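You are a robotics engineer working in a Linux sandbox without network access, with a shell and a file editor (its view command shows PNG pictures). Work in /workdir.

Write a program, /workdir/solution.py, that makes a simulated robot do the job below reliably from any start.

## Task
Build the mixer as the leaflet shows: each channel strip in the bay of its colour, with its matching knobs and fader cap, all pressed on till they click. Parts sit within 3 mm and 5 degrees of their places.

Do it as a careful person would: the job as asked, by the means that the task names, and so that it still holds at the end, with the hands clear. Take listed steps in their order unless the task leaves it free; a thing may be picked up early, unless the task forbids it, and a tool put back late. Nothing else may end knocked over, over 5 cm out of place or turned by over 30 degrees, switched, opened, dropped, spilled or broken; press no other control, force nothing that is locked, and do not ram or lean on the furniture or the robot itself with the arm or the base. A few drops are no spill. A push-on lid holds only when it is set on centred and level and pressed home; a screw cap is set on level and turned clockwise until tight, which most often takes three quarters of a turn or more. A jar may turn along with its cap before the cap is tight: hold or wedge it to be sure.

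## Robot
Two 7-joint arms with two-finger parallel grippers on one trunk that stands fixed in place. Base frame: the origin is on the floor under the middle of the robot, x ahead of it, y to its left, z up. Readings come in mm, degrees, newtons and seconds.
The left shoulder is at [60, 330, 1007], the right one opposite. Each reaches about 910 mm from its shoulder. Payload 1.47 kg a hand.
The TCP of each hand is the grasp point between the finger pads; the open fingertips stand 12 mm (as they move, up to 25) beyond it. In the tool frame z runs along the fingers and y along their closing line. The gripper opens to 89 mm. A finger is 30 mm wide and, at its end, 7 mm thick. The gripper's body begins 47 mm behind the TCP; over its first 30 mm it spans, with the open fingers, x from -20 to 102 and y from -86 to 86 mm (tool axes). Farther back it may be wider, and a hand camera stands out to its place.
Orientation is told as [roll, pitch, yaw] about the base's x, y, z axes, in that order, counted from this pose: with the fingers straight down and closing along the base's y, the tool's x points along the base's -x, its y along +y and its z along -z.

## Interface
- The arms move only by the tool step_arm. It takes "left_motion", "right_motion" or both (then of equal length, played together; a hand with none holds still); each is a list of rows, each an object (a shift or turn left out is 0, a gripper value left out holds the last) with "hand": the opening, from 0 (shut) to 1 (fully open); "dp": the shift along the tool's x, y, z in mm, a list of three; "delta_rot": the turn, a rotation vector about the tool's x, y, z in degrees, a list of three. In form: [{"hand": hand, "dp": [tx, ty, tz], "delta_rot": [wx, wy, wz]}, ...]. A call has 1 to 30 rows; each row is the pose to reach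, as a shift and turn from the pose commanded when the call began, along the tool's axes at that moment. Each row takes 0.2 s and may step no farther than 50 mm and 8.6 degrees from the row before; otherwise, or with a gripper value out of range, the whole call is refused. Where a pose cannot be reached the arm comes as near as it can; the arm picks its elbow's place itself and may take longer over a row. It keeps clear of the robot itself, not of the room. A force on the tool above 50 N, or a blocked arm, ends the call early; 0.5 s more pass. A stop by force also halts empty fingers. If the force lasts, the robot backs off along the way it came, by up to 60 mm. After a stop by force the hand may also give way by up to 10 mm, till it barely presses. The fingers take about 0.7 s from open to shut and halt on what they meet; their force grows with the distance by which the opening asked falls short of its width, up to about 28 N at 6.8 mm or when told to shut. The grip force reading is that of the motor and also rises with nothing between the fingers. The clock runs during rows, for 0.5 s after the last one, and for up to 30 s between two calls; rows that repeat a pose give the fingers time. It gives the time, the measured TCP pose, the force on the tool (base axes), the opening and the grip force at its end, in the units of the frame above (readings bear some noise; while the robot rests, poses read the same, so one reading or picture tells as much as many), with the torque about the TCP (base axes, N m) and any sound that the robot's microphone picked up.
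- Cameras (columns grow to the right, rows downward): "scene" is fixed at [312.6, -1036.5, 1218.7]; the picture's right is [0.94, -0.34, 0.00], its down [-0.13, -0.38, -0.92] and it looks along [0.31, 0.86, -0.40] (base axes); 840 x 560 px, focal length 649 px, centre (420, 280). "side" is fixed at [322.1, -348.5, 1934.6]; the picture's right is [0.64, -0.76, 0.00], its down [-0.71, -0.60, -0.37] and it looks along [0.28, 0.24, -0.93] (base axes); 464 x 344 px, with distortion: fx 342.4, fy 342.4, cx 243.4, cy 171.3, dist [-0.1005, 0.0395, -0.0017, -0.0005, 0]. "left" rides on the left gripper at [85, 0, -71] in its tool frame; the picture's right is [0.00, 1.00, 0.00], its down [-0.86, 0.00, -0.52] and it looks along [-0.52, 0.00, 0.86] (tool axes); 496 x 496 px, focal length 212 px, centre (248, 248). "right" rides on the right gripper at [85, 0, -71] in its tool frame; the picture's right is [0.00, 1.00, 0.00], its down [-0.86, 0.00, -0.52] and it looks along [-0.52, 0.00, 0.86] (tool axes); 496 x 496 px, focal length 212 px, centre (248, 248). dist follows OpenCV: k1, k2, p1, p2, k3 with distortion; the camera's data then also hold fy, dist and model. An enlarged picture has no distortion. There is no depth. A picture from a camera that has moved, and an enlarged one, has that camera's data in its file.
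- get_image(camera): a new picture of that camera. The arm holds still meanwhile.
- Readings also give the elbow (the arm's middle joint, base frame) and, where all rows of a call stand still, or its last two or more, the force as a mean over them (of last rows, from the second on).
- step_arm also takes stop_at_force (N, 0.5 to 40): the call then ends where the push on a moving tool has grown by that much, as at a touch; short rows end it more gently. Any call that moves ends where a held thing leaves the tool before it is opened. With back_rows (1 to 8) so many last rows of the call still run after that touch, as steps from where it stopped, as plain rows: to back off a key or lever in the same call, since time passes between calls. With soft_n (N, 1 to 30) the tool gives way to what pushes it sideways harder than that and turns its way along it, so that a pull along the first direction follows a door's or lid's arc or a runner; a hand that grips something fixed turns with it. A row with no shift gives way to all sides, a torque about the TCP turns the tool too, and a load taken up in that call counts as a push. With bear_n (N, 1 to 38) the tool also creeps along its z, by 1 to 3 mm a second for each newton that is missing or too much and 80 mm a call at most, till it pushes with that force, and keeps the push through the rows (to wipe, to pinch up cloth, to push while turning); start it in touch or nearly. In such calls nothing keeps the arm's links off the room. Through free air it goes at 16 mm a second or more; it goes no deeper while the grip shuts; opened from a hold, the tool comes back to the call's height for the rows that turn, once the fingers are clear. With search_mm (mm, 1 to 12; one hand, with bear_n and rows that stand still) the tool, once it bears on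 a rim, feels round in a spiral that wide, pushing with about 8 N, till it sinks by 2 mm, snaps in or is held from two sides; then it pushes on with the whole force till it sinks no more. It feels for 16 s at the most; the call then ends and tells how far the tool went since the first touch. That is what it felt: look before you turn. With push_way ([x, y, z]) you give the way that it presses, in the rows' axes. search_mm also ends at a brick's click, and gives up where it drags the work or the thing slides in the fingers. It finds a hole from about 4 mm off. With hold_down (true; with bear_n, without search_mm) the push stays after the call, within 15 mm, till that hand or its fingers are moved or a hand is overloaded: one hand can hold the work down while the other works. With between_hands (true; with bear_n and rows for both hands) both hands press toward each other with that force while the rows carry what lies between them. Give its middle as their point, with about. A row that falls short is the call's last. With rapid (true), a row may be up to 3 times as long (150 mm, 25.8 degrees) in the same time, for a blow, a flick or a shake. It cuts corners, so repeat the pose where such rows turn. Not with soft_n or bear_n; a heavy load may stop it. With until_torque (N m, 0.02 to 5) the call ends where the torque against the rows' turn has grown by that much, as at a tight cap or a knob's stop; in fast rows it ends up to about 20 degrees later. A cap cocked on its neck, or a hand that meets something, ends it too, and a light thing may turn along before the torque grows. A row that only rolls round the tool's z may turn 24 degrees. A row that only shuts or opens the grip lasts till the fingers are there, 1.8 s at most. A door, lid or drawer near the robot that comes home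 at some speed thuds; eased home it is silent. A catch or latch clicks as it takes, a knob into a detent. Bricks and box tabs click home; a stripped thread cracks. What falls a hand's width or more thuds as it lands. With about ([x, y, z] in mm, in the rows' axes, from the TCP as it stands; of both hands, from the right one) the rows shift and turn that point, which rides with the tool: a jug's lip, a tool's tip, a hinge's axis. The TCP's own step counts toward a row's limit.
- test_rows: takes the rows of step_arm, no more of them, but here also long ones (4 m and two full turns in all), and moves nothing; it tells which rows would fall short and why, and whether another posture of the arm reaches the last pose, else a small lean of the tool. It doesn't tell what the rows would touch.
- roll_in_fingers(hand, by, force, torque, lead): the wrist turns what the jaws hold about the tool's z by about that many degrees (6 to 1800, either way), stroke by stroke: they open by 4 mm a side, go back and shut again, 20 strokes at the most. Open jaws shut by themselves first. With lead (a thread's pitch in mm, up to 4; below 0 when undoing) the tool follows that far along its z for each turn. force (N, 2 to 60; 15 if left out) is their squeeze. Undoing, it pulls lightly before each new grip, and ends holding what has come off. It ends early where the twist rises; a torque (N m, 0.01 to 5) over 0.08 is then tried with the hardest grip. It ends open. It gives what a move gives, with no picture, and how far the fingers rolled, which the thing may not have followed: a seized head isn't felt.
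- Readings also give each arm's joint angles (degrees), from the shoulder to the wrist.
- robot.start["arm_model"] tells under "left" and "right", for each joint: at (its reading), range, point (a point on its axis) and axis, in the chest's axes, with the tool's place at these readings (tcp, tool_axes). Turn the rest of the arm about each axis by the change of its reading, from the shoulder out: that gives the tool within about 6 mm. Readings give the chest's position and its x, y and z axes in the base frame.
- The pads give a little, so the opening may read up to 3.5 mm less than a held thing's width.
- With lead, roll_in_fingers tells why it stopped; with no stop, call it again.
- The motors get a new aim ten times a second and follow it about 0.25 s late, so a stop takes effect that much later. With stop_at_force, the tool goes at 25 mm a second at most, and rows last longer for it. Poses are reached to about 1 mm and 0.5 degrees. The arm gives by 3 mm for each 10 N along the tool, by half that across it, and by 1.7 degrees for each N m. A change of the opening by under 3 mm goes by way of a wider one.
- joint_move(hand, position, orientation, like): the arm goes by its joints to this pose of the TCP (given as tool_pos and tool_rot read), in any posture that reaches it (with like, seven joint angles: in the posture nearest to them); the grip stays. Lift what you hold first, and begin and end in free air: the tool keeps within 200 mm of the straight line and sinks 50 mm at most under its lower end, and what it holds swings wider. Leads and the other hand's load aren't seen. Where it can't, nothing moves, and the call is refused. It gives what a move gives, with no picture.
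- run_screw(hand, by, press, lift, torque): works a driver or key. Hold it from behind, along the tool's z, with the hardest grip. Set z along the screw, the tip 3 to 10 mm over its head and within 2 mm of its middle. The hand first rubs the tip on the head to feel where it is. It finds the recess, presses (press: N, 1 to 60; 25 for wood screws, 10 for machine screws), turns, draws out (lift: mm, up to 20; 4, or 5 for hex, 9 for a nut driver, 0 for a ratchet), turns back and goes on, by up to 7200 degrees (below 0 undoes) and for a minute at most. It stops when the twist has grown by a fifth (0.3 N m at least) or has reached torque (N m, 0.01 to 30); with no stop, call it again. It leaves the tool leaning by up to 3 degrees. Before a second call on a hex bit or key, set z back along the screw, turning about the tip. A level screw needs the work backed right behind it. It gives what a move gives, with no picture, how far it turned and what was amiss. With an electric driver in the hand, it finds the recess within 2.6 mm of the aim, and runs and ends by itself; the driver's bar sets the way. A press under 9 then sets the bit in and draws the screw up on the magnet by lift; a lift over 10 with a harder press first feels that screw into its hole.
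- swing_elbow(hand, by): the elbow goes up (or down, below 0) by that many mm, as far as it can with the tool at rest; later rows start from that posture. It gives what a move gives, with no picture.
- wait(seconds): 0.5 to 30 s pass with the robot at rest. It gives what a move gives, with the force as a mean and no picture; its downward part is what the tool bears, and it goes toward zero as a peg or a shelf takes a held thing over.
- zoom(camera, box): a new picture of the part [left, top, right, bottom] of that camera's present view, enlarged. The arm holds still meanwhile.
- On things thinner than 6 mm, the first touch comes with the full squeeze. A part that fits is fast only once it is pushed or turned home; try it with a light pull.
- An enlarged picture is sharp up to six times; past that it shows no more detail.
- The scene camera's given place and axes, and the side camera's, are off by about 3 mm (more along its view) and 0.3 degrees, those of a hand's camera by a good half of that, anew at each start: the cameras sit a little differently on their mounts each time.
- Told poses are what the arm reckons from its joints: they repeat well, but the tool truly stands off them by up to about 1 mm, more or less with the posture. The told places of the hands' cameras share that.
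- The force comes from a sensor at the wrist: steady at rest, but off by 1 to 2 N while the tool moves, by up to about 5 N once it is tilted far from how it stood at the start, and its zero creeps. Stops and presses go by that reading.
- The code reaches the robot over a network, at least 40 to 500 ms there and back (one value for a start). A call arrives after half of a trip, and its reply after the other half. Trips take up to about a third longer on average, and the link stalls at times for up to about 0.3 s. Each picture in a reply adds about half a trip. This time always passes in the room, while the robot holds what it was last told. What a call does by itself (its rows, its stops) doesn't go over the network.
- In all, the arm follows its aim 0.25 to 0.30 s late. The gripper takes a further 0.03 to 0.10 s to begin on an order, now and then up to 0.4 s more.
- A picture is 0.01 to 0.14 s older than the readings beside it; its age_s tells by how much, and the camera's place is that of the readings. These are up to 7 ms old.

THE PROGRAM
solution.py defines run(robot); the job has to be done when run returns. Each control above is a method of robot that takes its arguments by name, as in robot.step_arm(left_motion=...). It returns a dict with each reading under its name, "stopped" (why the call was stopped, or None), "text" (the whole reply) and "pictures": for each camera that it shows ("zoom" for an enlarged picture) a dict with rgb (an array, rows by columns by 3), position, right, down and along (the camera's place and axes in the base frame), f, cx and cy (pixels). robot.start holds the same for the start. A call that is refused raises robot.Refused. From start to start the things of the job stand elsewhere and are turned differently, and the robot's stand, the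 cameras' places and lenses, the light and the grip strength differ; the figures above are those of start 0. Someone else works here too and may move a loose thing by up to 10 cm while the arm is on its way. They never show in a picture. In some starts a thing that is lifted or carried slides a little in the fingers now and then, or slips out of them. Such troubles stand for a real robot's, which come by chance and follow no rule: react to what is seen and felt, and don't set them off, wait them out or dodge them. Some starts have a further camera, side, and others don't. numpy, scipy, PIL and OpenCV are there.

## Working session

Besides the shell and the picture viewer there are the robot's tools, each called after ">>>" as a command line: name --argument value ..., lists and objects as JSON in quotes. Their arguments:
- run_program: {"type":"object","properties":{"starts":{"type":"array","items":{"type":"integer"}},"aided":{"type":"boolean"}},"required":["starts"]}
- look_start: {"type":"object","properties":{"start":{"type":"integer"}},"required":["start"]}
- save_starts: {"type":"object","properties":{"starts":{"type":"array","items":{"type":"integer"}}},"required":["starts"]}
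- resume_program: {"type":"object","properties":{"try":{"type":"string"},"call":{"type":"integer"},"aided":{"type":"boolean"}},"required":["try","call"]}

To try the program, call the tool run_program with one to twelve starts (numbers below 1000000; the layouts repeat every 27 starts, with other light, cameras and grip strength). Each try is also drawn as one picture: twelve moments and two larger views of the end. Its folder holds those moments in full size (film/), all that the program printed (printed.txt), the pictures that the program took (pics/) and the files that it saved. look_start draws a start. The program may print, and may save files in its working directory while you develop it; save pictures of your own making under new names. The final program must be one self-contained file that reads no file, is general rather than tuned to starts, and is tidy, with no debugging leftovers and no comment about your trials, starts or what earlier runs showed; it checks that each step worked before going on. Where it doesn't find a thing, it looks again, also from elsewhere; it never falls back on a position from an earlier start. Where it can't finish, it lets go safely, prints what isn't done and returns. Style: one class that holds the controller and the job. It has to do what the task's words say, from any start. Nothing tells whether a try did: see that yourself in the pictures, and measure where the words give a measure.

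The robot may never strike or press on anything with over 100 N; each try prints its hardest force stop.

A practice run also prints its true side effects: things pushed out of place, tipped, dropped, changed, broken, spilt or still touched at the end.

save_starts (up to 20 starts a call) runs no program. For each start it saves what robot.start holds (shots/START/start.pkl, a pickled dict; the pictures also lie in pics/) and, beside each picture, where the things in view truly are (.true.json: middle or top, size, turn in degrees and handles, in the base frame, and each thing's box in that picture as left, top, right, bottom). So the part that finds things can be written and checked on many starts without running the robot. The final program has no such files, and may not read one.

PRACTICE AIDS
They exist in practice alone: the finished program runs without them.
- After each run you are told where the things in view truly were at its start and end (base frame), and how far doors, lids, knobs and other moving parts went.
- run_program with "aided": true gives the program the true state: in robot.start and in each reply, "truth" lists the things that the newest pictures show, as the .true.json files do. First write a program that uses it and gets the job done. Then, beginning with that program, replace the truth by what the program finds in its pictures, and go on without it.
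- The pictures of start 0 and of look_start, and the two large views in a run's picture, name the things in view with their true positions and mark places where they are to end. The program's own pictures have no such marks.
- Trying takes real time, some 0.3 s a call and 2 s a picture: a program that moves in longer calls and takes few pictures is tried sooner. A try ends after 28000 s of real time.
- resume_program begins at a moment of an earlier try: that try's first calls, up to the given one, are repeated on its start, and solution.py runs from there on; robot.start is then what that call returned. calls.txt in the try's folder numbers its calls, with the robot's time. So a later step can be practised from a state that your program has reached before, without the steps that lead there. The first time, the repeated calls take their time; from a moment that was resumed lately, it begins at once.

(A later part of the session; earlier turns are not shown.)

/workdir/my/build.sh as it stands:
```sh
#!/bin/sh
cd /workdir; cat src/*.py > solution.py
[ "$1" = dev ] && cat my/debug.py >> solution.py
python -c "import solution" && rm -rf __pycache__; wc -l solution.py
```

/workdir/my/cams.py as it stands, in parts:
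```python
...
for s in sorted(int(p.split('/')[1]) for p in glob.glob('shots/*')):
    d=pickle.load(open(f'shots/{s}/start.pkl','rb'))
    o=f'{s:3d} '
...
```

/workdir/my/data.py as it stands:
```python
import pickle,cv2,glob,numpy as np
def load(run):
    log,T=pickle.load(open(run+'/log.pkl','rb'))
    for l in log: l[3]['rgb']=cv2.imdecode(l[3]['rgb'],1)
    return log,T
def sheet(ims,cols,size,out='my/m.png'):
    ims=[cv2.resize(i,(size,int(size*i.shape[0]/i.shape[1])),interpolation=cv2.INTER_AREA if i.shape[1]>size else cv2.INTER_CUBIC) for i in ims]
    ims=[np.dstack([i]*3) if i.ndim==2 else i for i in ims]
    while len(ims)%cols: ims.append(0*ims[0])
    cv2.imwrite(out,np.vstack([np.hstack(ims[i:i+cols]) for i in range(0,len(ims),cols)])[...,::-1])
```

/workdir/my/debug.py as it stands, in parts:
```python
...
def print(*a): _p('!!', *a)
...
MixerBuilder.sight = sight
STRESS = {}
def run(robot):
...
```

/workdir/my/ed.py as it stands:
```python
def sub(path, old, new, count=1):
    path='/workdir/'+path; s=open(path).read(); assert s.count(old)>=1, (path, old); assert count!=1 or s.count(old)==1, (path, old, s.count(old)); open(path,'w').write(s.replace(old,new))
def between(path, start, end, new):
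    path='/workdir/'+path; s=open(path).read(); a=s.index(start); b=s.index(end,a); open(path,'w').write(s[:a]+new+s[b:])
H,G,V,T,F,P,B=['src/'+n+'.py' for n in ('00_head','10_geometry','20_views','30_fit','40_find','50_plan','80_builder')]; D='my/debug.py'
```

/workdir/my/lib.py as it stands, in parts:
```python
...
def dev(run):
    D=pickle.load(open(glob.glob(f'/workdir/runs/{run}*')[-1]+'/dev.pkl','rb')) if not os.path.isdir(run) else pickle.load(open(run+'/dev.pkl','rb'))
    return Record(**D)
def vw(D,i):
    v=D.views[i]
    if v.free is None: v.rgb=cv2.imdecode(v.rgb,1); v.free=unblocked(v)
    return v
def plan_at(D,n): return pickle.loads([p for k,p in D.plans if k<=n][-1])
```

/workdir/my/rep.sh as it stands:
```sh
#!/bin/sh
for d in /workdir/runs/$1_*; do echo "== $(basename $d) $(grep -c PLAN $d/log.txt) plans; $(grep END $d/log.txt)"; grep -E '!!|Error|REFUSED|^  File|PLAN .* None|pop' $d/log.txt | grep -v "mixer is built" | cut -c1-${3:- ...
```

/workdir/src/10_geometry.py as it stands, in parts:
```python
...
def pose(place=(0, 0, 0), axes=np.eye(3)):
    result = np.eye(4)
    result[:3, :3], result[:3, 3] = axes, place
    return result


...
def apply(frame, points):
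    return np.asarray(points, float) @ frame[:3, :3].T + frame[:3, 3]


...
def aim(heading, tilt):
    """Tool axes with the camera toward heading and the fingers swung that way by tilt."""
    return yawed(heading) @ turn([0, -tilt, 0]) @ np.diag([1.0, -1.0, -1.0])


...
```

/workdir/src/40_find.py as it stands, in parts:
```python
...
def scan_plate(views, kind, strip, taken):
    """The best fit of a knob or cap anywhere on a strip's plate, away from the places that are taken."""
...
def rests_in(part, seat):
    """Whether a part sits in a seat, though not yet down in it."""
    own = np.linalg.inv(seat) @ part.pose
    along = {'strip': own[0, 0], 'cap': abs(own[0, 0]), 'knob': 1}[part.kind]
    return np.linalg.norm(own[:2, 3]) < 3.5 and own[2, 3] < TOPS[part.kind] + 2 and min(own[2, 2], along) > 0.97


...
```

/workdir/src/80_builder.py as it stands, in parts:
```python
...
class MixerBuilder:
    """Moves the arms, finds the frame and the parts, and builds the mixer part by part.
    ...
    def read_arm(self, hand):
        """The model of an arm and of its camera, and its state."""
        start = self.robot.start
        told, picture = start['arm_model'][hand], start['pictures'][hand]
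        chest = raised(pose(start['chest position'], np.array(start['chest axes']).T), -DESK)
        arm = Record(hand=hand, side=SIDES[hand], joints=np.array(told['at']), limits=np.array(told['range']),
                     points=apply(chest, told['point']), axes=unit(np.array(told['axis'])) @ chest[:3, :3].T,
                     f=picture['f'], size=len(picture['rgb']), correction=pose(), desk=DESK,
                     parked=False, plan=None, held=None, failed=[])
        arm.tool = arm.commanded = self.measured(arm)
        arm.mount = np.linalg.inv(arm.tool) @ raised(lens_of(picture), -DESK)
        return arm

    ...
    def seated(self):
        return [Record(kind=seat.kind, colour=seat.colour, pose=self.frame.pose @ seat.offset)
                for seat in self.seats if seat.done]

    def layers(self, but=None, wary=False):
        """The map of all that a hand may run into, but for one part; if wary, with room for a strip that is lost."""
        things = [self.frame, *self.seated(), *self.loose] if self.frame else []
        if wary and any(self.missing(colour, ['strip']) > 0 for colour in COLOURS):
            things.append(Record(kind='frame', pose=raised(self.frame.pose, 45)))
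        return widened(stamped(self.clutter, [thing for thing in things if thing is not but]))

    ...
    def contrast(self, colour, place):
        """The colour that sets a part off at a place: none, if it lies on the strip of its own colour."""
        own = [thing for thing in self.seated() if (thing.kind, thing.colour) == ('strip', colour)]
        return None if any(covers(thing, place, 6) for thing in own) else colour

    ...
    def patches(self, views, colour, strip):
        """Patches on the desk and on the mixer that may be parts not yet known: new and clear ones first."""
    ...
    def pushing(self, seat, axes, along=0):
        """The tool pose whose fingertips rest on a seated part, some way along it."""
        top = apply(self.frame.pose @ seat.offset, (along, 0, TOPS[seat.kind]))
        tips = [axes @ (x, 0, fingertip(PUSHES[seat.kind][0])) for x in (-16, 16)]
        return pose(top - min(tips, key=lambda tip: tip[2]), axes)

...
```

```bash
cd /workdir && python - <<'E'
import pickle,numpy as np
S={round(float(np.sum(pickle.load(open(f'shots/{s}/start.pkl','rb'))['pictures']['scene']['position'])),1):p for s,p in((303,0),(307,.5),(313,0),(318,.5))}
print(S); s=open('my/debug.py').read().replace('STRESS = {}',f'STRESS = {S}'); open('my/debug.py','w').write(s)
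E
sh my/build.sh dev; cat > my/t14.py <<'E'
from lib import *
exec(open('/workdir/src/80_builder.py').read())
D=dev('018_start277'); fr,seats,loose,seat,pl=plan_at(D,1090)
b=MixerBuilder.__new__(MixerBuilder); b.frame,b.seats,b.loose,b.tried,b.clutter=fr,seats,[p for p in loose if p.colour!='red'],[],D.clutter.astype(np.float32)
V=[vw(D,i) for i in(229,230,231)]
print([(p.place,p.clarity) for p in b.patches(V,'red',False)]); print(b.layers(wary=True).max(), b.contrast('red',apply(fr.pose,(0,84,0))),b.contrast('red',apply(fr.pose,(0,0,0))))
st=[t for t in b.seated() if t.kind=='strip' and t.colour=='green'][0]; t0=time.time()
f=scan_plate(V[1:],'knob',st.pose,[]); print(apply(np.linalg.inv(st.pose),f.pose[:3,3]),f.quality,f.score,time.time()-t0)
f=scan_plate(V[1:],'cap',st.pose,[t.pose[:3,3] for t in b.seated() if t.kind!='strip']); print(apply(np.linalg.inv(st.pose),f.pose[:3,3]),f.quality,f.score,time.time()-t0)
print(b.pushing(seats[7],aim(0,30)), rests_in(st,st.pose))
E
cd my && python t14.py
```

```text
{2229.6: 0, 777.9: 0.5, 259.6: 0, 570.9: 0.5}
1582 solution.py
[(array([802.42, -90.48,  54.5 ]), 8), (array([504.4, 361.7,  14. ]), 4), (array([924.  ,  53.48,  14.  ]), 3)]
300.0 None red
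[23.34 21.02 29.74] 0.6170460567193053 13.890927497717097 3.7373950481414795
[-71.75  20.63  26.77] 0.5158230202991286 5.1579825642793615 12.739340782165527
[[  0.87   0.     0.5  851.99]
 [  0.    -1.     0.   -49.26]
 [  0.5    0.    -0.87  93.48]
 [  0.     0.     0.     1.  ]] True
```

>>> run_program --starts '[303,307,313,318,326,327,328,332,333,336,338,350]'

```text
start 303: the program ran to its end; ended at 4454 s after 2543 calls; force stops 0; side effects: none; picture: runs/021_start303/film.png
truly, at the start (base frame, mm): channel strip middle [639.0, 239.0, 793.0], turned -83.0 degrees; mixer knob middle [572.0, -146.0, 768.0], turned 85.0 degrees; mixer knob middle [740.0, -262.0, 776.0], turned -71.0 degrees; fader cap middle [713.0, -212.0, 766.0], turned 89.0 degrees; channel strip middle [616.0, 427.0, 793.0], turned -83.0 degrees; mixer knob middle [585.0, 99.0, 768.0], turned 14.0 degrees; mixer knob middle [752.0, -444.0, 768.0], turned -77.0 degrees; fader cap middle [578.0, -267.0, 774.0], turned -175.0 degrees; channel strip middle [676.0, 175.0, 793.0], turned -72.0 degrees; mixer knob middle [534.0, -418.0, 768.0], turned 167.0 degrees; mixer knob middle [571.0, -79.0, 768.0], turned 163.0 degrees; fader cap middle [627.0, -243.0, 771.0], turned -6.0 degrees; channel strip middle [624.0, 365.0, 793.0], turned -83.0 degrees; mixer knob middle [722.0, -542.0, 768.0], turned 99.0 degrees; mixer knob middle [551.0, -215.0, 768.0], turned 86.0 degrees; fader cap middle [589.0, -579.0, 766.0], turned 44.0 degrees
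truly, at the end (base frame, mm): channel strip middle [740.0, 34.0, 793.0], turned -90.0 degrees; mixer knob middle [761.0, 34.0, 815.0], turned -90.0 degrees; mixer knob middle [798.0, 34.0, 815.0], turned -86.0 degrees; fader cap middle [700.0, 34.0, 816.0], turned 90.0 degrees; channel strip middle [740.0, -8.0, 793.0], turned -90.0 degrees; mixer knob middle [798.0, -8.0, 815.0], turned -89.0 degrees; mixer knob middle [761.0, -8.0, 815.0], turned -88.0 degrees; fader cap middle [700.0, -8.0, 815.0], turned 89.0 degrees; channel strip middle [740.0, -50.0, 793.0], turned -90.0 degrees; mixer knob middle [798.0, -50.0, 815.0], turned -91.0 degrees; mixer knob middle [761.0, -50.0, 815.0], turned -88.0 degrees; fader cap middle [547.0, -41.0, 766.0], turned -99.0 degrees; channel strip middle [740.0, -92.0, 793.0], turned -90.0 degrees; mixer knob middle [836.0, -118.0, 828.0], turned -69.0 degrees; mixer knob middle [798.0, -92.0, 815.0], turned -93.0 degrees; fader cap middle [700.0, -92.0, 816.0], turned 88.0 degrees
INCOMPLETE

start 307: the program did not end by itself; ended at 2712 s after 1872 calls; force stops 0; side effects: knob yellow is still touched; picture: runs/021_start307/film.png
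truly, at the start (base frame, mm): channel strip middle [629.0, 230.0, 793.0], turned -92.0 degrees; mixer knob middle [532.0, -501.0, 768.0], turned 11.0 degrees; mixer knob middle [552.0, 7.0, 768.0], turned -32.0 degrees; fader cap middle [699.0, -579.0, 766.0], turned 5.0 degrees; channel strip middle [611.0, 499.0, 789.0], turned -48.0 degrees; mixer knob middle [595.0, 27.0, 768.0], turned -165.0 degrees; mixer knob middle [840.0, -484.0, 768.0], turned -14.0 degrees; fader cap middle [696.0, -222.0, 766.0], turned 63.0 degrees; channel strip middle [699.0, 146.0, 793.0], turned -93.0 degrees; mixer knob middle [595.0, -181.0, 768.0], turned 174.0 degrees; mixer knob middle [678.0, -320.0, 776.0], turned -152.0 degrees; fader cap middle [610.0, -530.0, 766.0], turned -110.0 degrees; channel strip middle [633.0, 356.0, 793.0], turned -92.0 degrees; mixer knob middle [671.0, -536.0, 768.0], turned -153.0 degrees; mixer knob middle [704.0, -418.0, 776.0], turned -146.0 degrees; fader cap middle [754.0, -485.0, 766.0], turned -83.0 degrees
truly, at the end (base frame, mm): channel strip middle [775.0, 13.0, 793.0], turned -97.0 degrees; mixer knob middle [532.0, -501.0, 768.0], turned 11.0 degrees; mixer knob middle [832.0, 5.0, 815.0], turned -96.0 degrees; fader cap middle [699.0, -579.0, 766.0], turned 5.0 degrees; channel strip middle [782.0, -30.0, 815.0], turned -97.0 degrees; mixer knob middle [831.0, -37.0, 852.0], turned -109.0 degrees; mixer knob middle [631.0, -81.0, 929.0], turned -69.0 degrees; fader cap middle [696.0, -222.0, 766.0], turned 63.0 degrees; channel strip middle [765.0, -71.0, 793.0], turned -97.0 degrees; mixer knob middle [595.0, -181.0, 768.0], turned 174.0 degrees; mixer knob middle [822.0, -78.0, 815.0], turned -99.0 degrees; fader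 cap middle [610.0, -530.0, 766.0], turned -110.0 degrees; channel strip middle [760.0, -113.0, 793.0], turned -97.0 degrees; mixer knob middle [817.0, -119.0, 815.0], turned -98.0 degrees; mixer knob middle [777.0, -90.0, 813.0], turned -94.0 degrees; fader cap middle [754.0, -485.0, 766.0], turned -83.0 degrees

start 313: the program ran to its end; ended at 5597 s after 3610 calls; force stops 0; side effects: strip yellow on the floor; knob yellow on the floor; picture: runs/021_start313/film.png
truly, at the start (base frame, mm): channel strip middle [622.0, 140.0, 793.0], turned -86.0 degrees; mixer knob middle [568.0, -80.0, 768.0], turned -103.0 degrees; mixer knob middle [586.0, -150.0, 768.0], turned 15.0 degrees; fader cap middle [527.0, -451.0, 766.0], turned 60.0 degrees; channel strip middle [645.0, 488.0, 785.0], turned -62.0 degrees; mixer knob middle [564.0, -532.0, 776.0], turned -174.0 degrees; mixer knob middle [726.0, -528.0, 776.0], turned 61.0 degrees; fader cap middle [571.0, -372.0, 774.0], turned 129.0 degrees; channel strip middle [626.0, 78.0, 793.0], turned -86.0 degrees; mixer knob middle [744.0, -434.0, 768.0], turned -27.0 degrees; mixer knob middle [523.0, -385.0, 768.0], turned -17.0 degrees; fader cap middle [683.0, -446.0, 774.0], turned 60.0 degrees; channel strip middle [614.0, 266.0, 793.0], turned -86.0 degrees; mixer knob middle [616.0, -652.0, 768.0], turned 115.0 degrees; mixer knob middle [522.0, -349.0, 768.0], turned 58.0 degrees; fader cap middle [601.0, -235.0, 766.0], turned 65.0 degrees
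truly, at the end (base frame, mm): channel strip middle [740.0, -16.0, 793.0], turned -90.0 degrees; mixer knob middle [798.0, -16.0, 815.0], turned -92.0 degrees; mixer knob middle [750.0, -60.0, 776.0], turned 111.0 degrees; fader cap middle [700.0, -16.0, 816.0], turned 90.0 degrees; channel strip middle [365.0, -44.0, 19.0], turned 133.0 degrees; mixer knob middle [789.0, -55.0, 776.0], turned -90.0 degrees; mixer knob middle [308.0, -68.0, 22.0], turned 160.0 degrees; fader cap middle [697.0, -59.0, 774.0], turned 86.0 degrees; channel strip middle [740.0, -100.0, 793.0], turned -90.0 degrees; mixer knob middle [761.0, -100.0, 815.0], turned -91.0 degrees; mixer knob middle [798.0, -100.0, 815.0], turned -89.0 degrees; fader cap middle [700.0, -100.0, 816.0], turned 90.0 degrees; channel strip middle [740.0, -142.0, 793.0], turned -90.0 degrees; mixer knob middle [761.0, -142.0, 815.0], turned -89.0 degrees; mixer knob middle [798.0, -142.0, 815.0], turned -90.0 degrees; fader cap middle [700.0, -142.0, 816.0], turned 89.0 degrees
INCOMPLETE

start 318: the program ran to its end; ended at 7316 s after 4598 calls; force stops 1, the hardest at 52 N; side effects: knob green on the floor; picture: runs/021_start318/film.png
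truly, at the start (base frame, mm): channel strip middle [690.0, 566.0, 785.0], turned 107.0 degrees; mixer knob middle [582.0, -279.0, 768.0], turned 66.0 degrees; mixer knob middle [739.0, -321.0, 776.0], turned -64.0 degrees; fader cap middle [658.0, -479.0, 766.0], turned 118.0 degrees; channel strip middle [692.0, 451.0, 793.0], turned -90.0 degrees; mixer knob middle [650.0, -215.0, 776.0], turned 28.0 degrees; mixer knob middle [579.0, -364.0, 768.0], turned 35.0 degrees; fader cap middle [587.0, -109.0, 766.0], turned -66.0 degrees; channel strip middle [692.0, 199.0, 793.0], turned -90.0 degrees; mixer knob middle [584.0, -324.0, 768.0], turned -90.0 degrees; mixer knob middle [809.0, -147.0, 768.0], turned -95.0 degrees; fader cap middle [641.0, -298.0, 774.0], turned 82.0 degrees; channel strip middle [737.0, 328.0, 793.0], turned 52.0 degrees; mixer knob middle [759.0, -155.0, 768.0], turned 96.0 degrees; mixer knob middle [922.0, -409.0, 768.0], turned 169.0 degrees; fader cap middle [588.0, -449.0, 766.0], turned -69.0 degrees
truly, at the end (base frame, mm): channel strip middle [706.0, 111.0, 793.0], turned -71.0 degrees; mixer knob middle [698.0, 134.0, 814.0], turned -160.0 degrees; mixer knob middle [761.0, 130.0, 815.0], turned -70.0 degrees; fader cap middle [669.0, 99.0, 816.0], turned 109.0 degrees; channel strip middle [720.0, 71.0, 793.0], turned -71.0 degrees; mixer knob middle [842.0, 229.0, 768.0], turned 79.0 degrees; mixer knob middle [740.0, 112.0, 813.0], turned 123.0 degrees; fader cap middle [682.0, 59.0, 816.0], turned 110.0 degrees; channel strip middle [733.0, 32.0, 793.0], turned -71.0 degrees; mixer knob middle [430.0, -574.0, 8.0], turned 74.0 degrees; mixer knob middle [788.0, 50.0, 815.0], turned -72.0 degrees; fader cap middle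 [696.0, 19.0, 815.0], turned 109.0 degrees; channel strip middle [747.0, -8.0, 793.0], turned -71.0 degrees; mixer knob middle [802.0, 11.0, 815.0], turned -71.0 degrees; mixer knob middle [767.0, -1.0, 815.0], turned -69.0 degrees; fader cap middle [632.0, -232.0, 774.0], turned -31.0 degrees
INCOMPLETE

start 326: the program ran to its end; ended at 1648 s after 1021 calls; force stops 0; side effects: none; picture: runs/021_start326/film.png
truly, at the start (base frame, mm): channel strip middle [638.0, 152.0, 793.0], turned -92.0 degrees; mixer knob middle [768.0, -501.0, 768.0], turned 148.0 degrees; mixer knob middle [616.0, -575.0, 768.0], turned -170.0 degrees; fader cap middle [735.0, -347.0, 771.0], turned 39.0 degrees; channel strip middle [645.0, 371.0, 793.0], turned -109.0 degrees; mixer knob middle [572.0, -590.0, 768.0], turned -117.0 degrees; mixer knob middle [726.0, -587.0, 768.0], turned 72.0 degrees; fader cap middle [514.0, -496.0, 766.0], turned -169.0 degrees; channel strip middle [636.0, 89.0, 793.0], turned -92.0 degrees; mixer knob middle [558.0, -476.0, 776.0], turned -163.0 degrees; mixer knob middle [727.0, -281.0, 768.0], turned -54.0 degrees; fader cap middle [602.0, -234.0, 766.0], turned 159.0 degrees; channel strip middle [681.0, 276.0, 793.0], turned -95.0 degrees; mixer knob middle [865.0, -518.0, 768.0], turned -173.0 degrees; mixer knob middle [538.0, -166.0, 768.0], turned -145.0 degrees; fader cap middle [606.0, -19.0, 766.0], turned -156.0 degrees
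truly, at the end (base frame, mm): channel strip middle [740.0, -16.0, 793.0], turned -90.0 degrees; mixer knob middle [798.0, -16.0, 814.0], turned -93.0 degrees; mixer knob middle [761.0, -16.0, 814.0], turned -92.0 degrees; fader cap middle [700.0, -16.0, 814.0], turned 90.0 degrees; channel strip middle [740.0, -58.0, 793.0], turned -90.0 degrees; mixer knob middle [798.0, -58.0, 815.0], turned -92.0 degrees; mixer knob middle [761.0, -58.0, 815.0], turned -90.0 degrees; fader cap middle [700.0, -58.0, 814.0], turned -91.0 degrees; channel strip middle [740.0, -100.0, 793.0], turned -90.0 degrees; mixer knob middle [798.0, -100.0, 815.0], turned -90.0 degrees; mixer knob middle [761.0, -100.0, 815.0], turned -90.0 degrees; fader cap middle [700.0, -100.0, 816.0], turned 90.0 degrees; channel strip middle [740.0, -142.0, 793.0], turned -90.0 degrees; mixer knob middle [761.0, -142.0, 815.0], turned -88.0 degrees; mixer knob middle [798.0, -142.0, 815.0], turned -90.0 degrees; fader cap middle [700.0, -142.0, 814.0], turned -90.0 degrees
OK

start 327: the program did not end by itself; ended at 14529 s after 7492 calls; force stops 1, the hardest at 50 N; side effects: none; picture: runs/021_start327/film.png
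truly, at the start (base frame, mm): channel strip middle [638.0, 196.0, 793.0], turned -88.0 degrees; mixer knob middle [568.0, -150.0, 768.0], turned -109.0 degrees; mixer knob middle [579.0, -437.0, 776.0], turned -82.0 degrees; fader cap middle [518.0, -531.0, 766.0], turned 1.0 degrees; channel strip middle [689.0, 462.0, 790.0], turned 17.0 degrees; mixer knob middle [752.0, -323.0, 768.0], turned -90.0 degrees; mixer knob middle [762.0, -202.0, 768.0], turned 86.0 degrees; fader cap middle [653.0, -480.0, 774.0], turned -105.0 degrees; channel strip middle [569.0, 71.0, 791.0], turned 25.0 degrees; mixer knob middle [618.0, -191.0, 768.0], turned 128.0 degrees; mixer knob middle [743.0, -406.0, 768.0], turned -115.0 degrees; fader cap middle [697.0, -251.0, 774.0], turned 153.0 degrees; channel strip middle [634.0, 322.0, 793.0], turned -88.0 degrees; mixer knob middle [704.0, -302.0, 776.0], turned -84.0 degrees; mixer knob middle [562.0, -48.0, 768.0], turned 70.0 degrees; fader cap middle [659.0, -325.0, 774.0], turned 140.0 degrees
truly, at the end (base frame, mm): channel strip middle [551.0, 137.0, 782.0], turned 88.0 degrees; mixer knob middle [657.0, 82.0, 776.0], turned -68.0 degrees; mixer knob middle [689.0, 102.0, 810.0], turned -55.0 degrees; channel strip middle [662.0, 34.0, 793.0], turned -57.0 degrees; mixer knob middle [711.0, 66.0, 815.0], turned -55.0 degrees; mixer knob middle [680.0, 46.0, 815.0], turned -56.0 degrees; fader cap middle [629.0, 13.0, 816.0], turned -57.0 degrees; channel strip middle [685.0, -1.0, 793.0], turned -57.0 degrees; mixer knob middle [565.0, -186.0, 768.0], turned 118.0 degrees; mixer knob middle [734.0, 31.0, 815.0], turned -60.0 degrees; fader cap middle [652.0, -23.0, 815.0], turned -56.0 degrees; channel strip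 middle [708.0, -36.0, 793.0], turned -57.0 degrees; mixer knob middle [757.0, -4.0, 815.0], turned -56.0 degrees; mixer knob middle [726.0, -24.0, 815.0], turned -54.0 degrees; fader cap middle [675.0, -58.0, 815.0], turned 123.0 degrees; channel strip middle [634.0, -153.0, 779.0], turned -154.0 degrees

start 328: the program ran to its end; ended at 1298 s after 698 calls; force stops 0; side effects: none; picture: runs/021_start328/film.png
truly, at the start (base frame, mm): channel strip middle [563.0, 55.0, 785.0], turned 40.0 degrees; mixer knob middle [703.0, -148.0, 768.0], turned -75.0 degrees; mixer knob middle [519.0, -251.0, 768.0], turned 156.0 degrees; fader cap middle [558.0, -419.0, 774.0], turned -162.0 degrees; channel strip middle [660.0, 564.0, 785.0], turned -90.0 degrees; mixer knob middle [734.0, -465.0, 768.0], turned -117.0 degrees; mixer knob middle [640.0, -493.0, 768.0], turned -53.0 degrees; fader cap middle [593.0, -72.0, 766.0], turned -26.0 degrees; channel strip middle [673.0, 215.0, 793.0], turned 101.0 degrees; mixer knob middle [642.0, -321.0, 776.0], turned -14.0 degrees; mixer knob middle [615.0, -265.0, 776.0], turned -80.0 degrees; fader cap middle [529.0, -199.0, 766.0], turned -50.0 degrees; channel strip middle [598.0, 438.0, 793.0], turned 77.0 degrees; mixer knob middle [578.0, -479.0, 768.0], turned -153.0 degrees; mixer knob middle [606.0, -124.0, 768.0], turned 124.0 degrees; fader cap middle [735.0, -378.0, 772.0], turned -59.0 degrees
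truly, at the end (base frame, mm): channel strip middle [740.0, 84.0, 793.0], turned -90.0 degrees; mixer knob middle [761.0, 84.0, 815.0], turned -90.0 degrees; mixer knob middle [798.0, 84.0, 815.0], turned -90.0 degrees; fader cap middle [708.0, 84.0, 818.0], turned -90.0 degrees; channel strip middle [740.0, 42.0, 793.0], turned -90.0 degrees; mixer knob middle [761.0, 42.0, 815.0], turned -88.0 degrees; mixer knob middle [798.0, 42.0, 815.0], turned -94.0 degrees; fader cap middle [700.0, 42.0, 816.0], turned -89.0 degrees; channel strip middle [740.0, 0.0, 793.0], turned -90.0 degrees; mixer knob middle [761.0, 0.0, 815.0], turned -90.0 degrees; mixer knob middle [798.0, 0.0, 815.0], turned -93.0 degrees; fader cap middle [700.0, 0.0, 815.0], turned -90.0 degrees; channel strip middle [740.0, -42.0, 793.0], turned -90.0 degrees; mixer knob middle [798.0, -42.0, 815.0], turned -91.0 degrees; mixer knob middle [761.0, -42.0, 815.0], turned -87.0 degrees; fader cap middle [700.0, -42.0, 815.0], turned -90.0 degrees
OK

start 332: the program ran to its end; ended at 4235 s after 2162 calls; force stops 0; side effects: none; picture: runs/021_start332/film.png
truly, at the start (base frame, mm): channel strip middle [689.0, 202.0, 793.0], turned -93.0 degrees; mixer knob middle [584.0, -492.0, 768.0], turned 108.0 degrees; mixer knob middle [679.0, -594.0, 768.0], turned -94.0 degrees; fader cap middle [768.0, -511.0, 771.0], turned -18.0 degrees; channel strip middle [689.0, 511.0, 785.0], turned 69.0 degrees; mixer knob middle [607.0, -205.0, 768.0], turned 19.0 degrees; mixer knob middle [806.0, -486.0, 768.0], turned 82.0 degrees; fader cap middle [717.0, -263.0, 774.0], turned -39.0 degrees; channel strip middle [631.0, 135.0, 793.0], turned 94.0 degrees; mixer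 knob middle [649.0, -523.0, 768.0], turned 133.0 degrees; mixer knob middle [575.0, -401.0, 768.0], turned 122.0 degrees; fader cap middle [584.0, -359.0, 766.0], turned 133.0 degrees; channel strip middle [696.0, 328.0, 793.0], turned -93.0 degrees; mixer knob middle [687.0, -203.0, 768.0], turned 37.0 degrees; mixer knob middle [588.0, -237.0, 768.0], turned -125.0 degrees; fader cap middle [608.0, -62.0, 766.0], turned 72.0 degrees
truly, at the end (base frame, mm): channel strip middle [791.0, 34.0, 793.0], turned -90.0 degrees; mixer knob middle [812.0, 34.0, 814.0], turned -92.0 degrees; mixer knob middle [849.0, 34.0, 814.0], turned -89.0 degrees; fader cap middle [737.0, -458.0, 774.0], turned -61.0 degrees; channel strip middle [790.0, -8.0, 793.0], turned -90.0 degrees; mixer knob middle [848.0, -8.0, 815.0], turned -89.0 degrees; mixer knob middle [811.0, -8.0, 815.0], turned -91.0 degrees; fader cap middle [750.0, -8.0, 816.0], turned -90.0 degrees; channel strip middle [790.0, -50.0, 793.0], turned -90.0 degrees; mixer knob middle [848.0, -50.0, 815.0], turned -90.0 degrees; mixer knob middle [811.0, -50.0, 815.0], turned -91.0 degrees; fader cap middle [750.0, -50.0, 815.0], turned 90.0 degrees; channel strip middle [790.0, -92.0, 793.0], turned -90.0 degrees; mixer knob middle [811.0, -92.0, 815.0], turned -92.0 degrees; mixer knob middle [848.0, -92.0, 815.0], turned -91.0 degrees; fader cap middle [750.0, -92.0, 814.0], turned 90.0 degrees
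INCOMPLETE

start 333: the program ran to its end; ended at 2832 s after 1764 calls; force stops 0; side effects: none; picture: runs/021_start333/film.png
truly, at the start (base frame, mm): channel strip middle [647.0, 198.0, 793.0], turned -85.0 degrees; mixer knob middle [541.0, -136.0, 768.0], turned 50.0 degrees; mixer knob middle [621.0, -169.0, 768.0], turned 16.0 degrees; fader cap middle [515.0, -196.0, 766.0], turned -96.0 degrees; channel strip middle [632.0, 386.0, 793.0], turned -85.0 degrees; mixer knob middle [536.0, -354.0, 768.0], turned -80.0 degrees; mixer knob middle [592.0, -458.0, 776.0], turned 77.0 degrees; fader cap middle [755.0, -476.0, 766.0], turned -78.0 degrees; channel strip middle [707.0, 119.0, 793.0], turned 99.0 degrees; mixer knob middle [573.0, -376.0, 776.0], turned -29.0 degrees; mixer knob middle [675.0, -234.0, 768.0], turned 0.0 degrees; fader cap middle [655.0, -365.0, 774.0], turned -78.0 degrees; channel strip middle [690.0, 296.0, 793.0], turned -98.0 degrees; mixer knob middle [643.0, -267.0, 776.0], turned -111.0 degrees; mixer knob middle [595.0, -534.0, 768.0], turned 177.0 degrees; fader cap middle [582.0, -52.0, 766.0], turned -176.0 degrees
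truly, at the end (base frame, mm): channel strip middle [688.0, 78.0, 793.0], turned -70.0 degrees; mixer knob middle [743.0, 98.0, 815.0], turned -68.0 degrees; mixer knob middle [728.0, 83.0, 813.0], turned -26.0 degrees; fader cap middle [651.0, 65.0, 816.0], turned -70.0 degrees; channel strip middle [703.0, 39.0, 793.0], turned -70.0 degrees; mixer knob middle [757.0, 58.0, 815.0], turned -72.0 degrees; mixer knob middle [722.0, 46.0, 815.0], turned -68.0 degrees; fader cap middle [665.0, 25.0, 815.0], turned -70.0 degrees; channel strip middle [717.0, -1.0, 793.0], turned -70.0 degrees; mixer knob middle [772.0, 19.0, 815.0], turned -70.0 degrees; mixer knob middle [737.0, 6.0, 815.0], turned -69.0 degrees; fader cap middle [679.0, -14.0, 816.0], turned -71.0 degrees; channel strip middle [731.0, -40.0, 793.0], turned -70.0 degrees; mixer knob middle [751.0, -33.0, 815.0], turned -69.0 degrees; mixer knob middle [786.0, -21.0, 815.0], turned -73.0 degrees; fader cap middle [715.0, -46.0, 817.0], turned 110.0 degrees
INCOMPLETE

start 336: the program ran to its end; ended at 1357 s after 752 calls; force stops 0; side effects: none; picture: runs/021_start336/film.png
truly, at the start (base frame, mm): channel strip middle [621.0, 176.0, 793.0], turned -98.0 degrees; mixer knob middle [725.0, -577.0, 768.0], turned -66.0 degrees; mixer knob middle [657.0, -354.0, 776.0], turned -72.0 degrees; fader cap middle [583.0, -490.0, 774.0], turned 32.0 degrees; channel strip middle [696.0, 384.0, 793.0], turned -85.0 degrees; mixer knob middle [535.0, -268.0, 768.0], turned -107.0 degrees; mixer knob middle [545.0, -554.0, 768.0], turned -62.0 degrees; fader cap middle [759.0, -508.0, 766.0], turned 173.0 degrees; channel strip middle [612.0, 114.0, 793.0], turned -98.0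 degrees; mixer knob middle [641.0, -591.0, 768.0], turned -85.0 degrees; mixer knob middle [596.0, -248.0, 768.0], turned 154.0 degrees; fader cap middle [574.0, 24.0, 766.0], turned -131.0 degrees; channel strip middle [638.0, 301.0, 793.0], turned -98.0 degrees; mixer knob middle [611.0, -634.0, 768.0], turned 87.0 degrees; mixer knob middle [713.0, -272.0, 768.0], turned 37.0 degrees; fader cap middle [519.0, -516.0, 766.0], turned 52.0 degrees
truly, at the end (base frame, mm): channel strip middle [740.0, -16.0, 793.0], turned -90.0 degrees; mixer knob middle [761.0, -16.0, 815.0], turned -91.0 degrees; mixer knob middle [798.0, -16.0, 815.0], turned -91.0 degrees; fader cap middle [700.0, -16.0, 816.0], turned 90.0 degrees; channel strip middle [740.0, -58.0, 793.0], turned -90.0 degrees; mixer knob middle [798.0, -58.0, 815.0], turned -92.0 degrees; mixer knob middle [761.0, -58.0, 815.0], turned -90.0 degrees; fader cap middle [700.0, -58.0, 816.0], turned -90.0 degrees; channel strip middle [740.0, -100.0, 793.0], turned -90.0 degrees; mixer knob middle [798.0, -100.0, 815.0], turned -90.0 degrees; mixer knob middle [761.0, -100.0, 815.0], turned -93.0 degrees; fader cap middle [700.0, -100.0, 815.0], turned -90.0 degrees; channel strip middle [740.0, -142.0, 793.0], turned -90.0 degrees; mixer knob middle [761.0, -142.0, 815.0], turned -86.0 degrees; mixer knob middle [798.0, -142.0, 815.0], turned -91.0 degrees; fader cap middle [700.0, -142.0, 814.0], turned 90.0 degrees
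OK

start 338: the program ran to its end; ended at 13493 s after 6899 calls; force stops 1, the hardest at 50 N; side effects: strip red on the floor; picture: runs/021_start338/film.png
truly, at the start (base frame, mm): channel strip middle [617.0, 201.0, 793.0], turned -91.0 degrees; mixer knob middle [521.0, -282.0, 768.0], turned -5.0 degrees; mixer knob middle [703.0, -583.0, 768.0], turned 80.0 degrees; fader cap middle [602.0, -78.0, 766.0], turned -162.0 degrees; channel strip middle [624.0, 476.0, 789.0], turned 1.0 degrees; mixer knob middle [536.0, -336.0, 768.0], turned 22.0 degrees; mixer knob middle [686.0, -226.0, 768.0], turned 122.0 degrees; fader cap middle [552.0, -388.0, 773.0], turned -130.0 degrees; channel strip middle [616.0, 138.0, 793.0], turned -91.0 degrees; mixer knob middle [741.0, -224.0, 768.0], turned 68.0 degrees; mixer knob middle [715.0, -371.0, 776.0], turned -77.0 degrees; fader cap middle [749.0, -324.0, 766.0], turned -168.0 degrees; channel strip middle [618.0, 327.0, 793.0], turned -91.0 degrees; mixer knob middle [674.0, -317.0, 776.0], turned -110.0 degrees; mixer knob middle [623.0, -474.0, 776.0], turned -66.0 degrees; fader cap middle [548.0, -6.0, 766.0], turned 65.0 degrees
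truly, at the end (base frame, mm): channel strip middle [175.0, 217.0, 19.0], turned 40.0 degrees; mixer knob middle [767.0, 35.0, 793.0], turned -70.0 degrees; mixer knob middle [767.0, 34.0, 776.0], turned -79.0 degrees; fader cap middle [707.0, 16.0, 774.0], turned -80.0 degrees; channel strip middle [732.0, 22.0, 827.0], turned -83.0 degrees; mixer knob middle [790.0, 30.0, 848.0], turned -82.0 degrees; mixer knob middle [753.0, 25.0, 848.0], turned -82.0 degrees; fader cap middle [716.0, -24.0, 774.0], turned -79.0 degrees; channel strip middle [763.0, -58.0, 793.0], turned -78.0 degrees; mixer knob middle [784.0, -54.0, 815.0], turned -80.0 degrees; mixer knob middle [820.0, -47.0, 815.0], turned -82.0 degrees; fader cap middle [724.0, -66.0, 815.0], turned -79.0 degrees; channel strip middle [772.0, -100.0, 793.0], turned -78.0 degrees; mixer knob middle [792.0, -95.0, 815.0], turned -79.0 degrees; mixer knob middle [828.0, -88.0, 815.0], turned -78.0 degrees; fader cap middle [732.0, -108.0, 815.0], turned 102.0 degrees
INCOMPLETE

start 350: the program did not end by itself; ended at 2635 s after 1843 calls; force stops 0; side effects: none; picture: runs/021_start350/film.png
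truly, at the start (base frame, mm): channel strip middle [620.0, 207.0, 793.0], turned -96.0 degrees; mixer knob middle [611.0, -66.0, 768.0], turned 23.0 degrees; mixer knob middle [619.0, -257.0, 776.0], turned -21.0 degrees; fader cap middle [552.0, -42.0, 766.0], turned 149.0 degrees; channel strip middle [706.0, 432.0, 792.0], turned -52.0 degrees; mixer knob middle [547.0, -449.0, 768.0], turned -79.0 degrees; mixer knob middle [537.0, -357.0, 768.0], turned -177.0 degrees; fader cap middle [585.0, -233.0, 771.0], turned 175.0 degrees; channel strip middle [613.0, 144.0, 793.0], turned -96.0 degrees; mixer knob middle [731.0, -227.0, 768.0], turned -3.0 degrees; mixer knob middle [772.0, -323.0, 768.0], turned -165.0 degrees; fader cap middle [666.0, -592.0, 766.0], turned -96.0 degrees; channel strip middle [634.0, 332.0, 793.0], turned -96.0 degrees; mixer knob middle [629.0, -381.0, 776.0], turned 101.0 degrees; mixer knob middle [711.0, -523.0, 768.0], turned -21.0 degrees; fader cap middle [541.0, -160.0, 766.0], turned 19.0 degrees
truly, at the end (base frame, mm): channel strip middle [740.0, 34.0, 793.0], turned -90.0 degrees; mixer knob middle [798.0, 34.0, 815.0], turned -86.0 degrees; mixer knob middle [619.0, -257.0, 776.0], turned -21.0 degrees; fader cap middle [552.0, -42.0, 766.0], turned 149.0 degrees; channel strip middle [740.0, -8.0, 793.0], turned -90.0 degrees; mixer knob middle [547.0, -449.0, 768.0], turned -79.0 degrees; mixer knob middle [537.0, -357.0, 768.0], turned -177.0 degrees; fader cap middle [585.0, -233.0, 771.0], turned 175.0 degrees; channel strip middle [740.0, -50.0, 793.0], turned -90.0 degrees; mixer knob middle [731.0, -227.0, 768.0], turned -3.0 degrees; mixer knob middle [772.0, -323.0, 768.0], turned -165.0 degrees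; fader cap middle [666.0, -592.0, 766.0], turned -96.0 degrees; channel strip middle [740.0, -92.0, 793.0], turned -90.0 degrees; mixer knob middle [629.0, -381.0, 776.0], turned 101.0 degrees; mixer knob middle [711.0, -523.0, 768.0], turned -21.0 degrees; fader cap middle [541.0, -160.0, 766.0], turned 19.0 degrees
```

```bash
cd /workdir
sh my/rep.sh 021 9 140 | grep -v STRESS | head -120
```

```text
== 021_start303 82 plans; [2543] END INCOMPLETE t 4453.8 pics 504
[297]    step_arm stopped in row 11 (right hand): TOUCH | heard: snap, pop F [-2.4, -1.0, -0.4] w 15.2
[389] !! blue rear knob: the part is not in the fingers as it should be
[465] !! blue rear knob: the part is not in the fingers as it should be
[529] !! white rear knob: the part is not in the fingers as it should be
[603] !! white rear knob: the part is not in the fingers as it should be
[670] !! red front knob: the part is not in the fingers as it should be
== 021_start307 34 plans; 
[179] !! green strip: the part is not in the fingers as it should be
[225] !! yellow strip: the part is not in the fingers as it should be
[272] !! red strip: the part is not in the fingers as it should be
[327] !! white strip: the part is not in the fingers as it should be
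== 021_start313 48 plans; [3610] END INCOMPLETE t 5596.8 pics 891
[319] !! yellow rear knob: the part is not in the fingers as it should be
[384]    step_arm stopped in row 12 (right hand): TOUCH | heard: snap, pop F [-0.1, -0.2, 0.0] w 16.1
[394] !! yellow rear knob: the part does not click home
[412] !! yellow rear knob: the part does not click home
[429] !! yellow rear knob: the part is not in the fingers as it should be
[626] !! yellow rear knob: the part does not go into its seat
[676] !! yellow rear knob: something is in the way
[680] !! While getting the right hand clear: something is in the way
== 021_start318 95 plans; [4593] END INCOMPLETE t 7316.4 pics 960
[178] !! green strip: the part is not in the fingers as it should be
[212] !! green strip: the part is not in the fingers as it should be
[213] !! While getting the right hand clear: the right arm did not get there
[214] !! While getting the right hand clear: the part is not in the fingers as it should be
[341] PLAN green strip t 454.1 None
[425] !! red strip: the part is not in the fingers as it should be
[461] !! red strip: the fingers met something
== 021_start326 32 plans; [1021] END OK t 1648.4 pics 168
[637]    step_arm stopped in row 17 (right hand): TOUCH | heard: snap, pop F [-2.1, 0.2, 1.1] w 0.0
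[642] !! red fader cap: the part does not click home
[736] !! blue fader cap: the part does not click home
[792] !! blue fader cap: the fingers met something
[808] !! blue fader cap: the fingers met something
[825] !! blue fader cap: the fingers met something
== 021_start327 58 plans; 
[312]    step_arm stopped in row 11 (right hand): TOUCH | heard: snap, pop F [-0.3, 0.6, 0.2] w 15.2
[322] !! red rear knob: the part does not click home
[343] !! red rear knob: the part does not click home
[389] !! red rear knob: the part does not go into its seat
[442] !! red rear knob: the part does not go into its seat
[466]    joint_move  | heard: pop F [-3.6, -15.1, 1.9] w 15.9
[467] !! red rear knob: something is in the way
[470] !! While getting the left hand clear: something is in the way
[474] !! While getting the left hand clear: something is in the way
== 021_start328 22 plans; [698] END OK t 1298.0 pics 100
[360]    step_arm stopped in row 12 (right hand): TOUCH | heard: snap, pop F [0.5, 0.7, 0.3] w 15.2
[370] !! red rear knob: the part does not click home
== 021_start332 30 plans; [2161] END INCOMPLETE t 4234.9 pics 539
[364]    step_arm stopped in row 11 (right hand): TOUCH | heard: snap, pop F [0.8, 0.7, 1.1] w 15.2
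[424] !! blue rear knob: the part is no longer where it was
[554] !! red front knob: the spot is not free
[558] !! While getting the right hand clear: the spot is not free
[889] PLAN white front knob t 1729.2 None
[946] REFUSED joint_move it found no way there; nothing moved
[1093] PLAN white front knob t 2086.4 None
[1266] !! red fader cap: the place is out of the left arm's reach
[1299] !! red fader cap: the place is out of the right arm's reach
== 021_start333 35 plans; [1764] END INCOMPLETE t 2832.0 pics 381
[332]    step_arm  | heard: snap, pop F [-1.9, -0.5, 4.5] w 16.0
[342] !! red rear knob: the part does not click home
[363] !! red rear knob: the part does not click home
[381] !! red rear knob: something is in the way
[382] !! While getting the left hand clear: the part is not in the fingers as it should be
[525] !! red rear knob: the part does not go into its seat
[554] !! red rear knob: the part is no longer where it was
[604] !! red rear knob: the part does not click home
[662]    step_arm stopped in row 3 (left hand): TOUCH | heard: pop F [1.0, -0.4, -0.4] w 15.2
== 021_start336 23 plans; [751] END OK t 1357.0 pics 107
[301]    step_arm stopped in row 12 (right hand): TOUCH | heard: snap, pop F [0.7, 0.1, 0.1] w 15.1
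[431] REFUSED joint_move it found no way there; nothing moved
[600] !! green fader cap: the part does not click home
[618] !! green fader cap: the part does not click home
[696] !! white fader cap: the part does not click home
[714] !! white fader cap: the part does not click home
[728]    step_arm  | heard: pop F [1.2, -1.8, 0.4] w 14.0
== 021_start338 83 plans; [6894] END INCOMPLETE t 13492.9 pics 1760
[302]    step_arm stopped in row 12 (right hand): TOUCH | heard: snap, pop F [0.2, -0.8, 0.6] w 16.0
[312] !! red rear knob: the part does not click home
[333] !! red rear knob: the part does not click home
[351] !! red rear knob: something is in the way
[353] !! While getting the left hand clear: the part is not in the fingers as it should be
[354] !! While getting the left hand clear: the part is not in the fingers as it should be
[357]    joint_move  | heard: pop F [-0.8, -0.9, 2.9] w 15.2
[358] !! While getting the left hand clear: something is in the way
[373] !! red rear knob: the part is no longer where it was
== 021_start350 9 plans; 
[359] !! red rear knob: the part is no longer where it was
[1678] PLAN yellow rear knob t 2386.9 None
```

```bash
cd /workdir && show(){ awk -F'[][]' -v a=$2 -v b=$3 '$2>=a && $2<=b' runs/021_start$1/log.txt | sed 's/step_arm stopped in row [0-9]* //; s/move //' | cut -c1-${4:-170}; }; show 328 340 392; echo; show 336 292 312; echo; show 336 586 625
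```

```text
[346]    fit pick_up q0.82 s23 d [-0.5  0.5  0.1] [-0.1 -0.  -0.2] at [ 517.1 -252.1    9. ]
[356]    fit measure_held q0.71 s12 d [-1.6 -1.5 -1.3] [ 0.  -0.   0.8] at [794.   37.9  83.5]
[356]    fit measure_held q0.67 s12 d [-2.7 -2.1  0.2] [ 10.6 -18.8   0.9] at [794.2  38.   83.6]
[356]    fit sight q0.82 s31 d [ 1.1  1.1 -1.5] [0.  0.1 0.2] at [730.7  -1.2  41.3]
[358]    put_on err [ 0.6  0.3 -0. ] F [0.8, 0.7, -0.3]
[359]    put_on err [-0.9 -0.1 -0. ] F [0.4, 0.7, -0.7]
[360]    (right hand): TOUCH | heard: snap, pop F [0.5, 0.7, 0.3] w 15.2
[360]    press err [0.2 0.3 5.2] F [0.5, 0.7, 0.3]
[365]    press err [0.7 0.1 8.3] F [-3.1, -1.3, 7.4]
[369]    press err [ 1.1  0.2 20.1] F [-7.4, -4.5, 16.6]
[370] !! red rear knob: the part does not click home
[377] inspect red [796.6  82.8  55.1] q 0.86 knob [796.9  83.6  54.5] [-0.2  0.2  0.1]
[385]    (left hand): TOUCH |  F [1.1, 3.4, 1.0] w 0.0
[385]    press err [ 0.1 -0.2 13.6] F [1.1, 3.4, 1.0]
[389]    (left hand): TOUCH |  F [-0.5, 3.3, 3.0] w 0.0
[389]    press err [ 0.4 -0.4 25.6] F [-0.5, 3.3, 3.0]
[390] PLAN yellow rear knob t 713.3 right [ 638.7 -493.6    9. ] h52 t45 open 28 sw 0 -> SEAT h15 t45 cost 1.3

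[297]    fit measure_held q0.65 s13 d [-0.4  1.1 -0. ] [ 0.  -0.1  0.1] at [797.8 -57.5  83.7]
[297]    fit measure_held q0.68 s14 d [-1.5  0.8  1.7] [  5.6 -19.4   0.4] at [797.8 -57.5  83.8]
[297]    fit sight q0.80 s29 d [ 1.   2.9 -0. ] [-0.1  0.  -0.2] at [733.4 -97.9  41.2]
[299]    put_on err [-0.3  0.  -0.4] F [0.6, 0.1, -0.6]
[300]    put_on err [-0.3  0.   0.7] F [0.5, -0.1, -0.4]
[301]    (right hand): TOUCH | heard: snap, pop F [0.7, 0.1, 0.1] w 15.1
[301]    press err [0.1 0.2 6.6] F [0.7, 0.1, 0.1]
[306]    (right hand): TOUCH |  F [0.8, 0.0, 0.6] w 0.0
[306]    press err [ 0.3  0.6 10.9] F [0.8, 0.0, 0.6]
[310]    (right hand): TOUCH |  F [-0.1, -0.3, 1.5] w 0.0
[310]    press err [ 1.7  1.1 23.2] F [-0.1, -0.3, 1.5]
[311] PLAN yellow rear knob t 538.9 right [ 536.3 -265.8    8.7] h-1 t38 open 28 sw 0 -> SEAT h15 t38 cost 1.0

[586]    fit measure_held q0.66 s9 d [ 0.7  1.3 -0.8] [ 0.1 -0.1  0.6] at [ 701.6 -139.2   82.2]
[586]    fit measure_held q0.60 s6 d [-2.2 -0.1 -3.5] [  0.1 -15.4  -0. ] at [ 699.8 -140.6   77.8]
[586]    fit sight q0.85 s66 d [ 0.7  0.8 -0. ] [ 0.1  0.1 -0. ] at [733.8 -98.1  41. ]
[588]    put_on err [0.  0.1 0.1] F [1.5, 0.2, -0.1]
[589]    put_on err [0.3 0.2 0.2] F [1.3, -0.1, -0.1]
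[590]    (right hand): TOUCH |  F [1.1, -0.1, 0.6] w 14.0
[590]    press err [-0.3  0.1  6.9] F [1.1, -0.1, 0.6]
[595]    press err [ 2.3  1.1 11.6] F [-1.2, -0.8, 12.6]
[599]    press err [ 4.2  1.3 20.7] F [-2.8, -1.6, 22.1]
[600] !! green fader cap: the part does not click home
[607] inspect green [701.8 -98.1  55. ] q 0.81 cap [701.4 -97.9  54.8] [ 0.9  0.3 -0.5]
[613]    press err [ 2.1  1.2 11.6] F [-1.6, -1.0, 13.4]
[617]    press err [ 4.2  1.7 20.7] F [-2.7, -1.3, 21.8]
[618] !! green fader cap: the part does not click home
[625] inspect green [701.4 -97.9  54.8] q 0.86 cap [701.5 -98.2  55.2] [ 0.7  0.3 -1.1]
[625] PLAN green fader cap t 1122.7 left [701.5 -98.2  55.2] h-1 t38 open 26 sw 0 -> SEAT h-0 t38 cost 2.0
```

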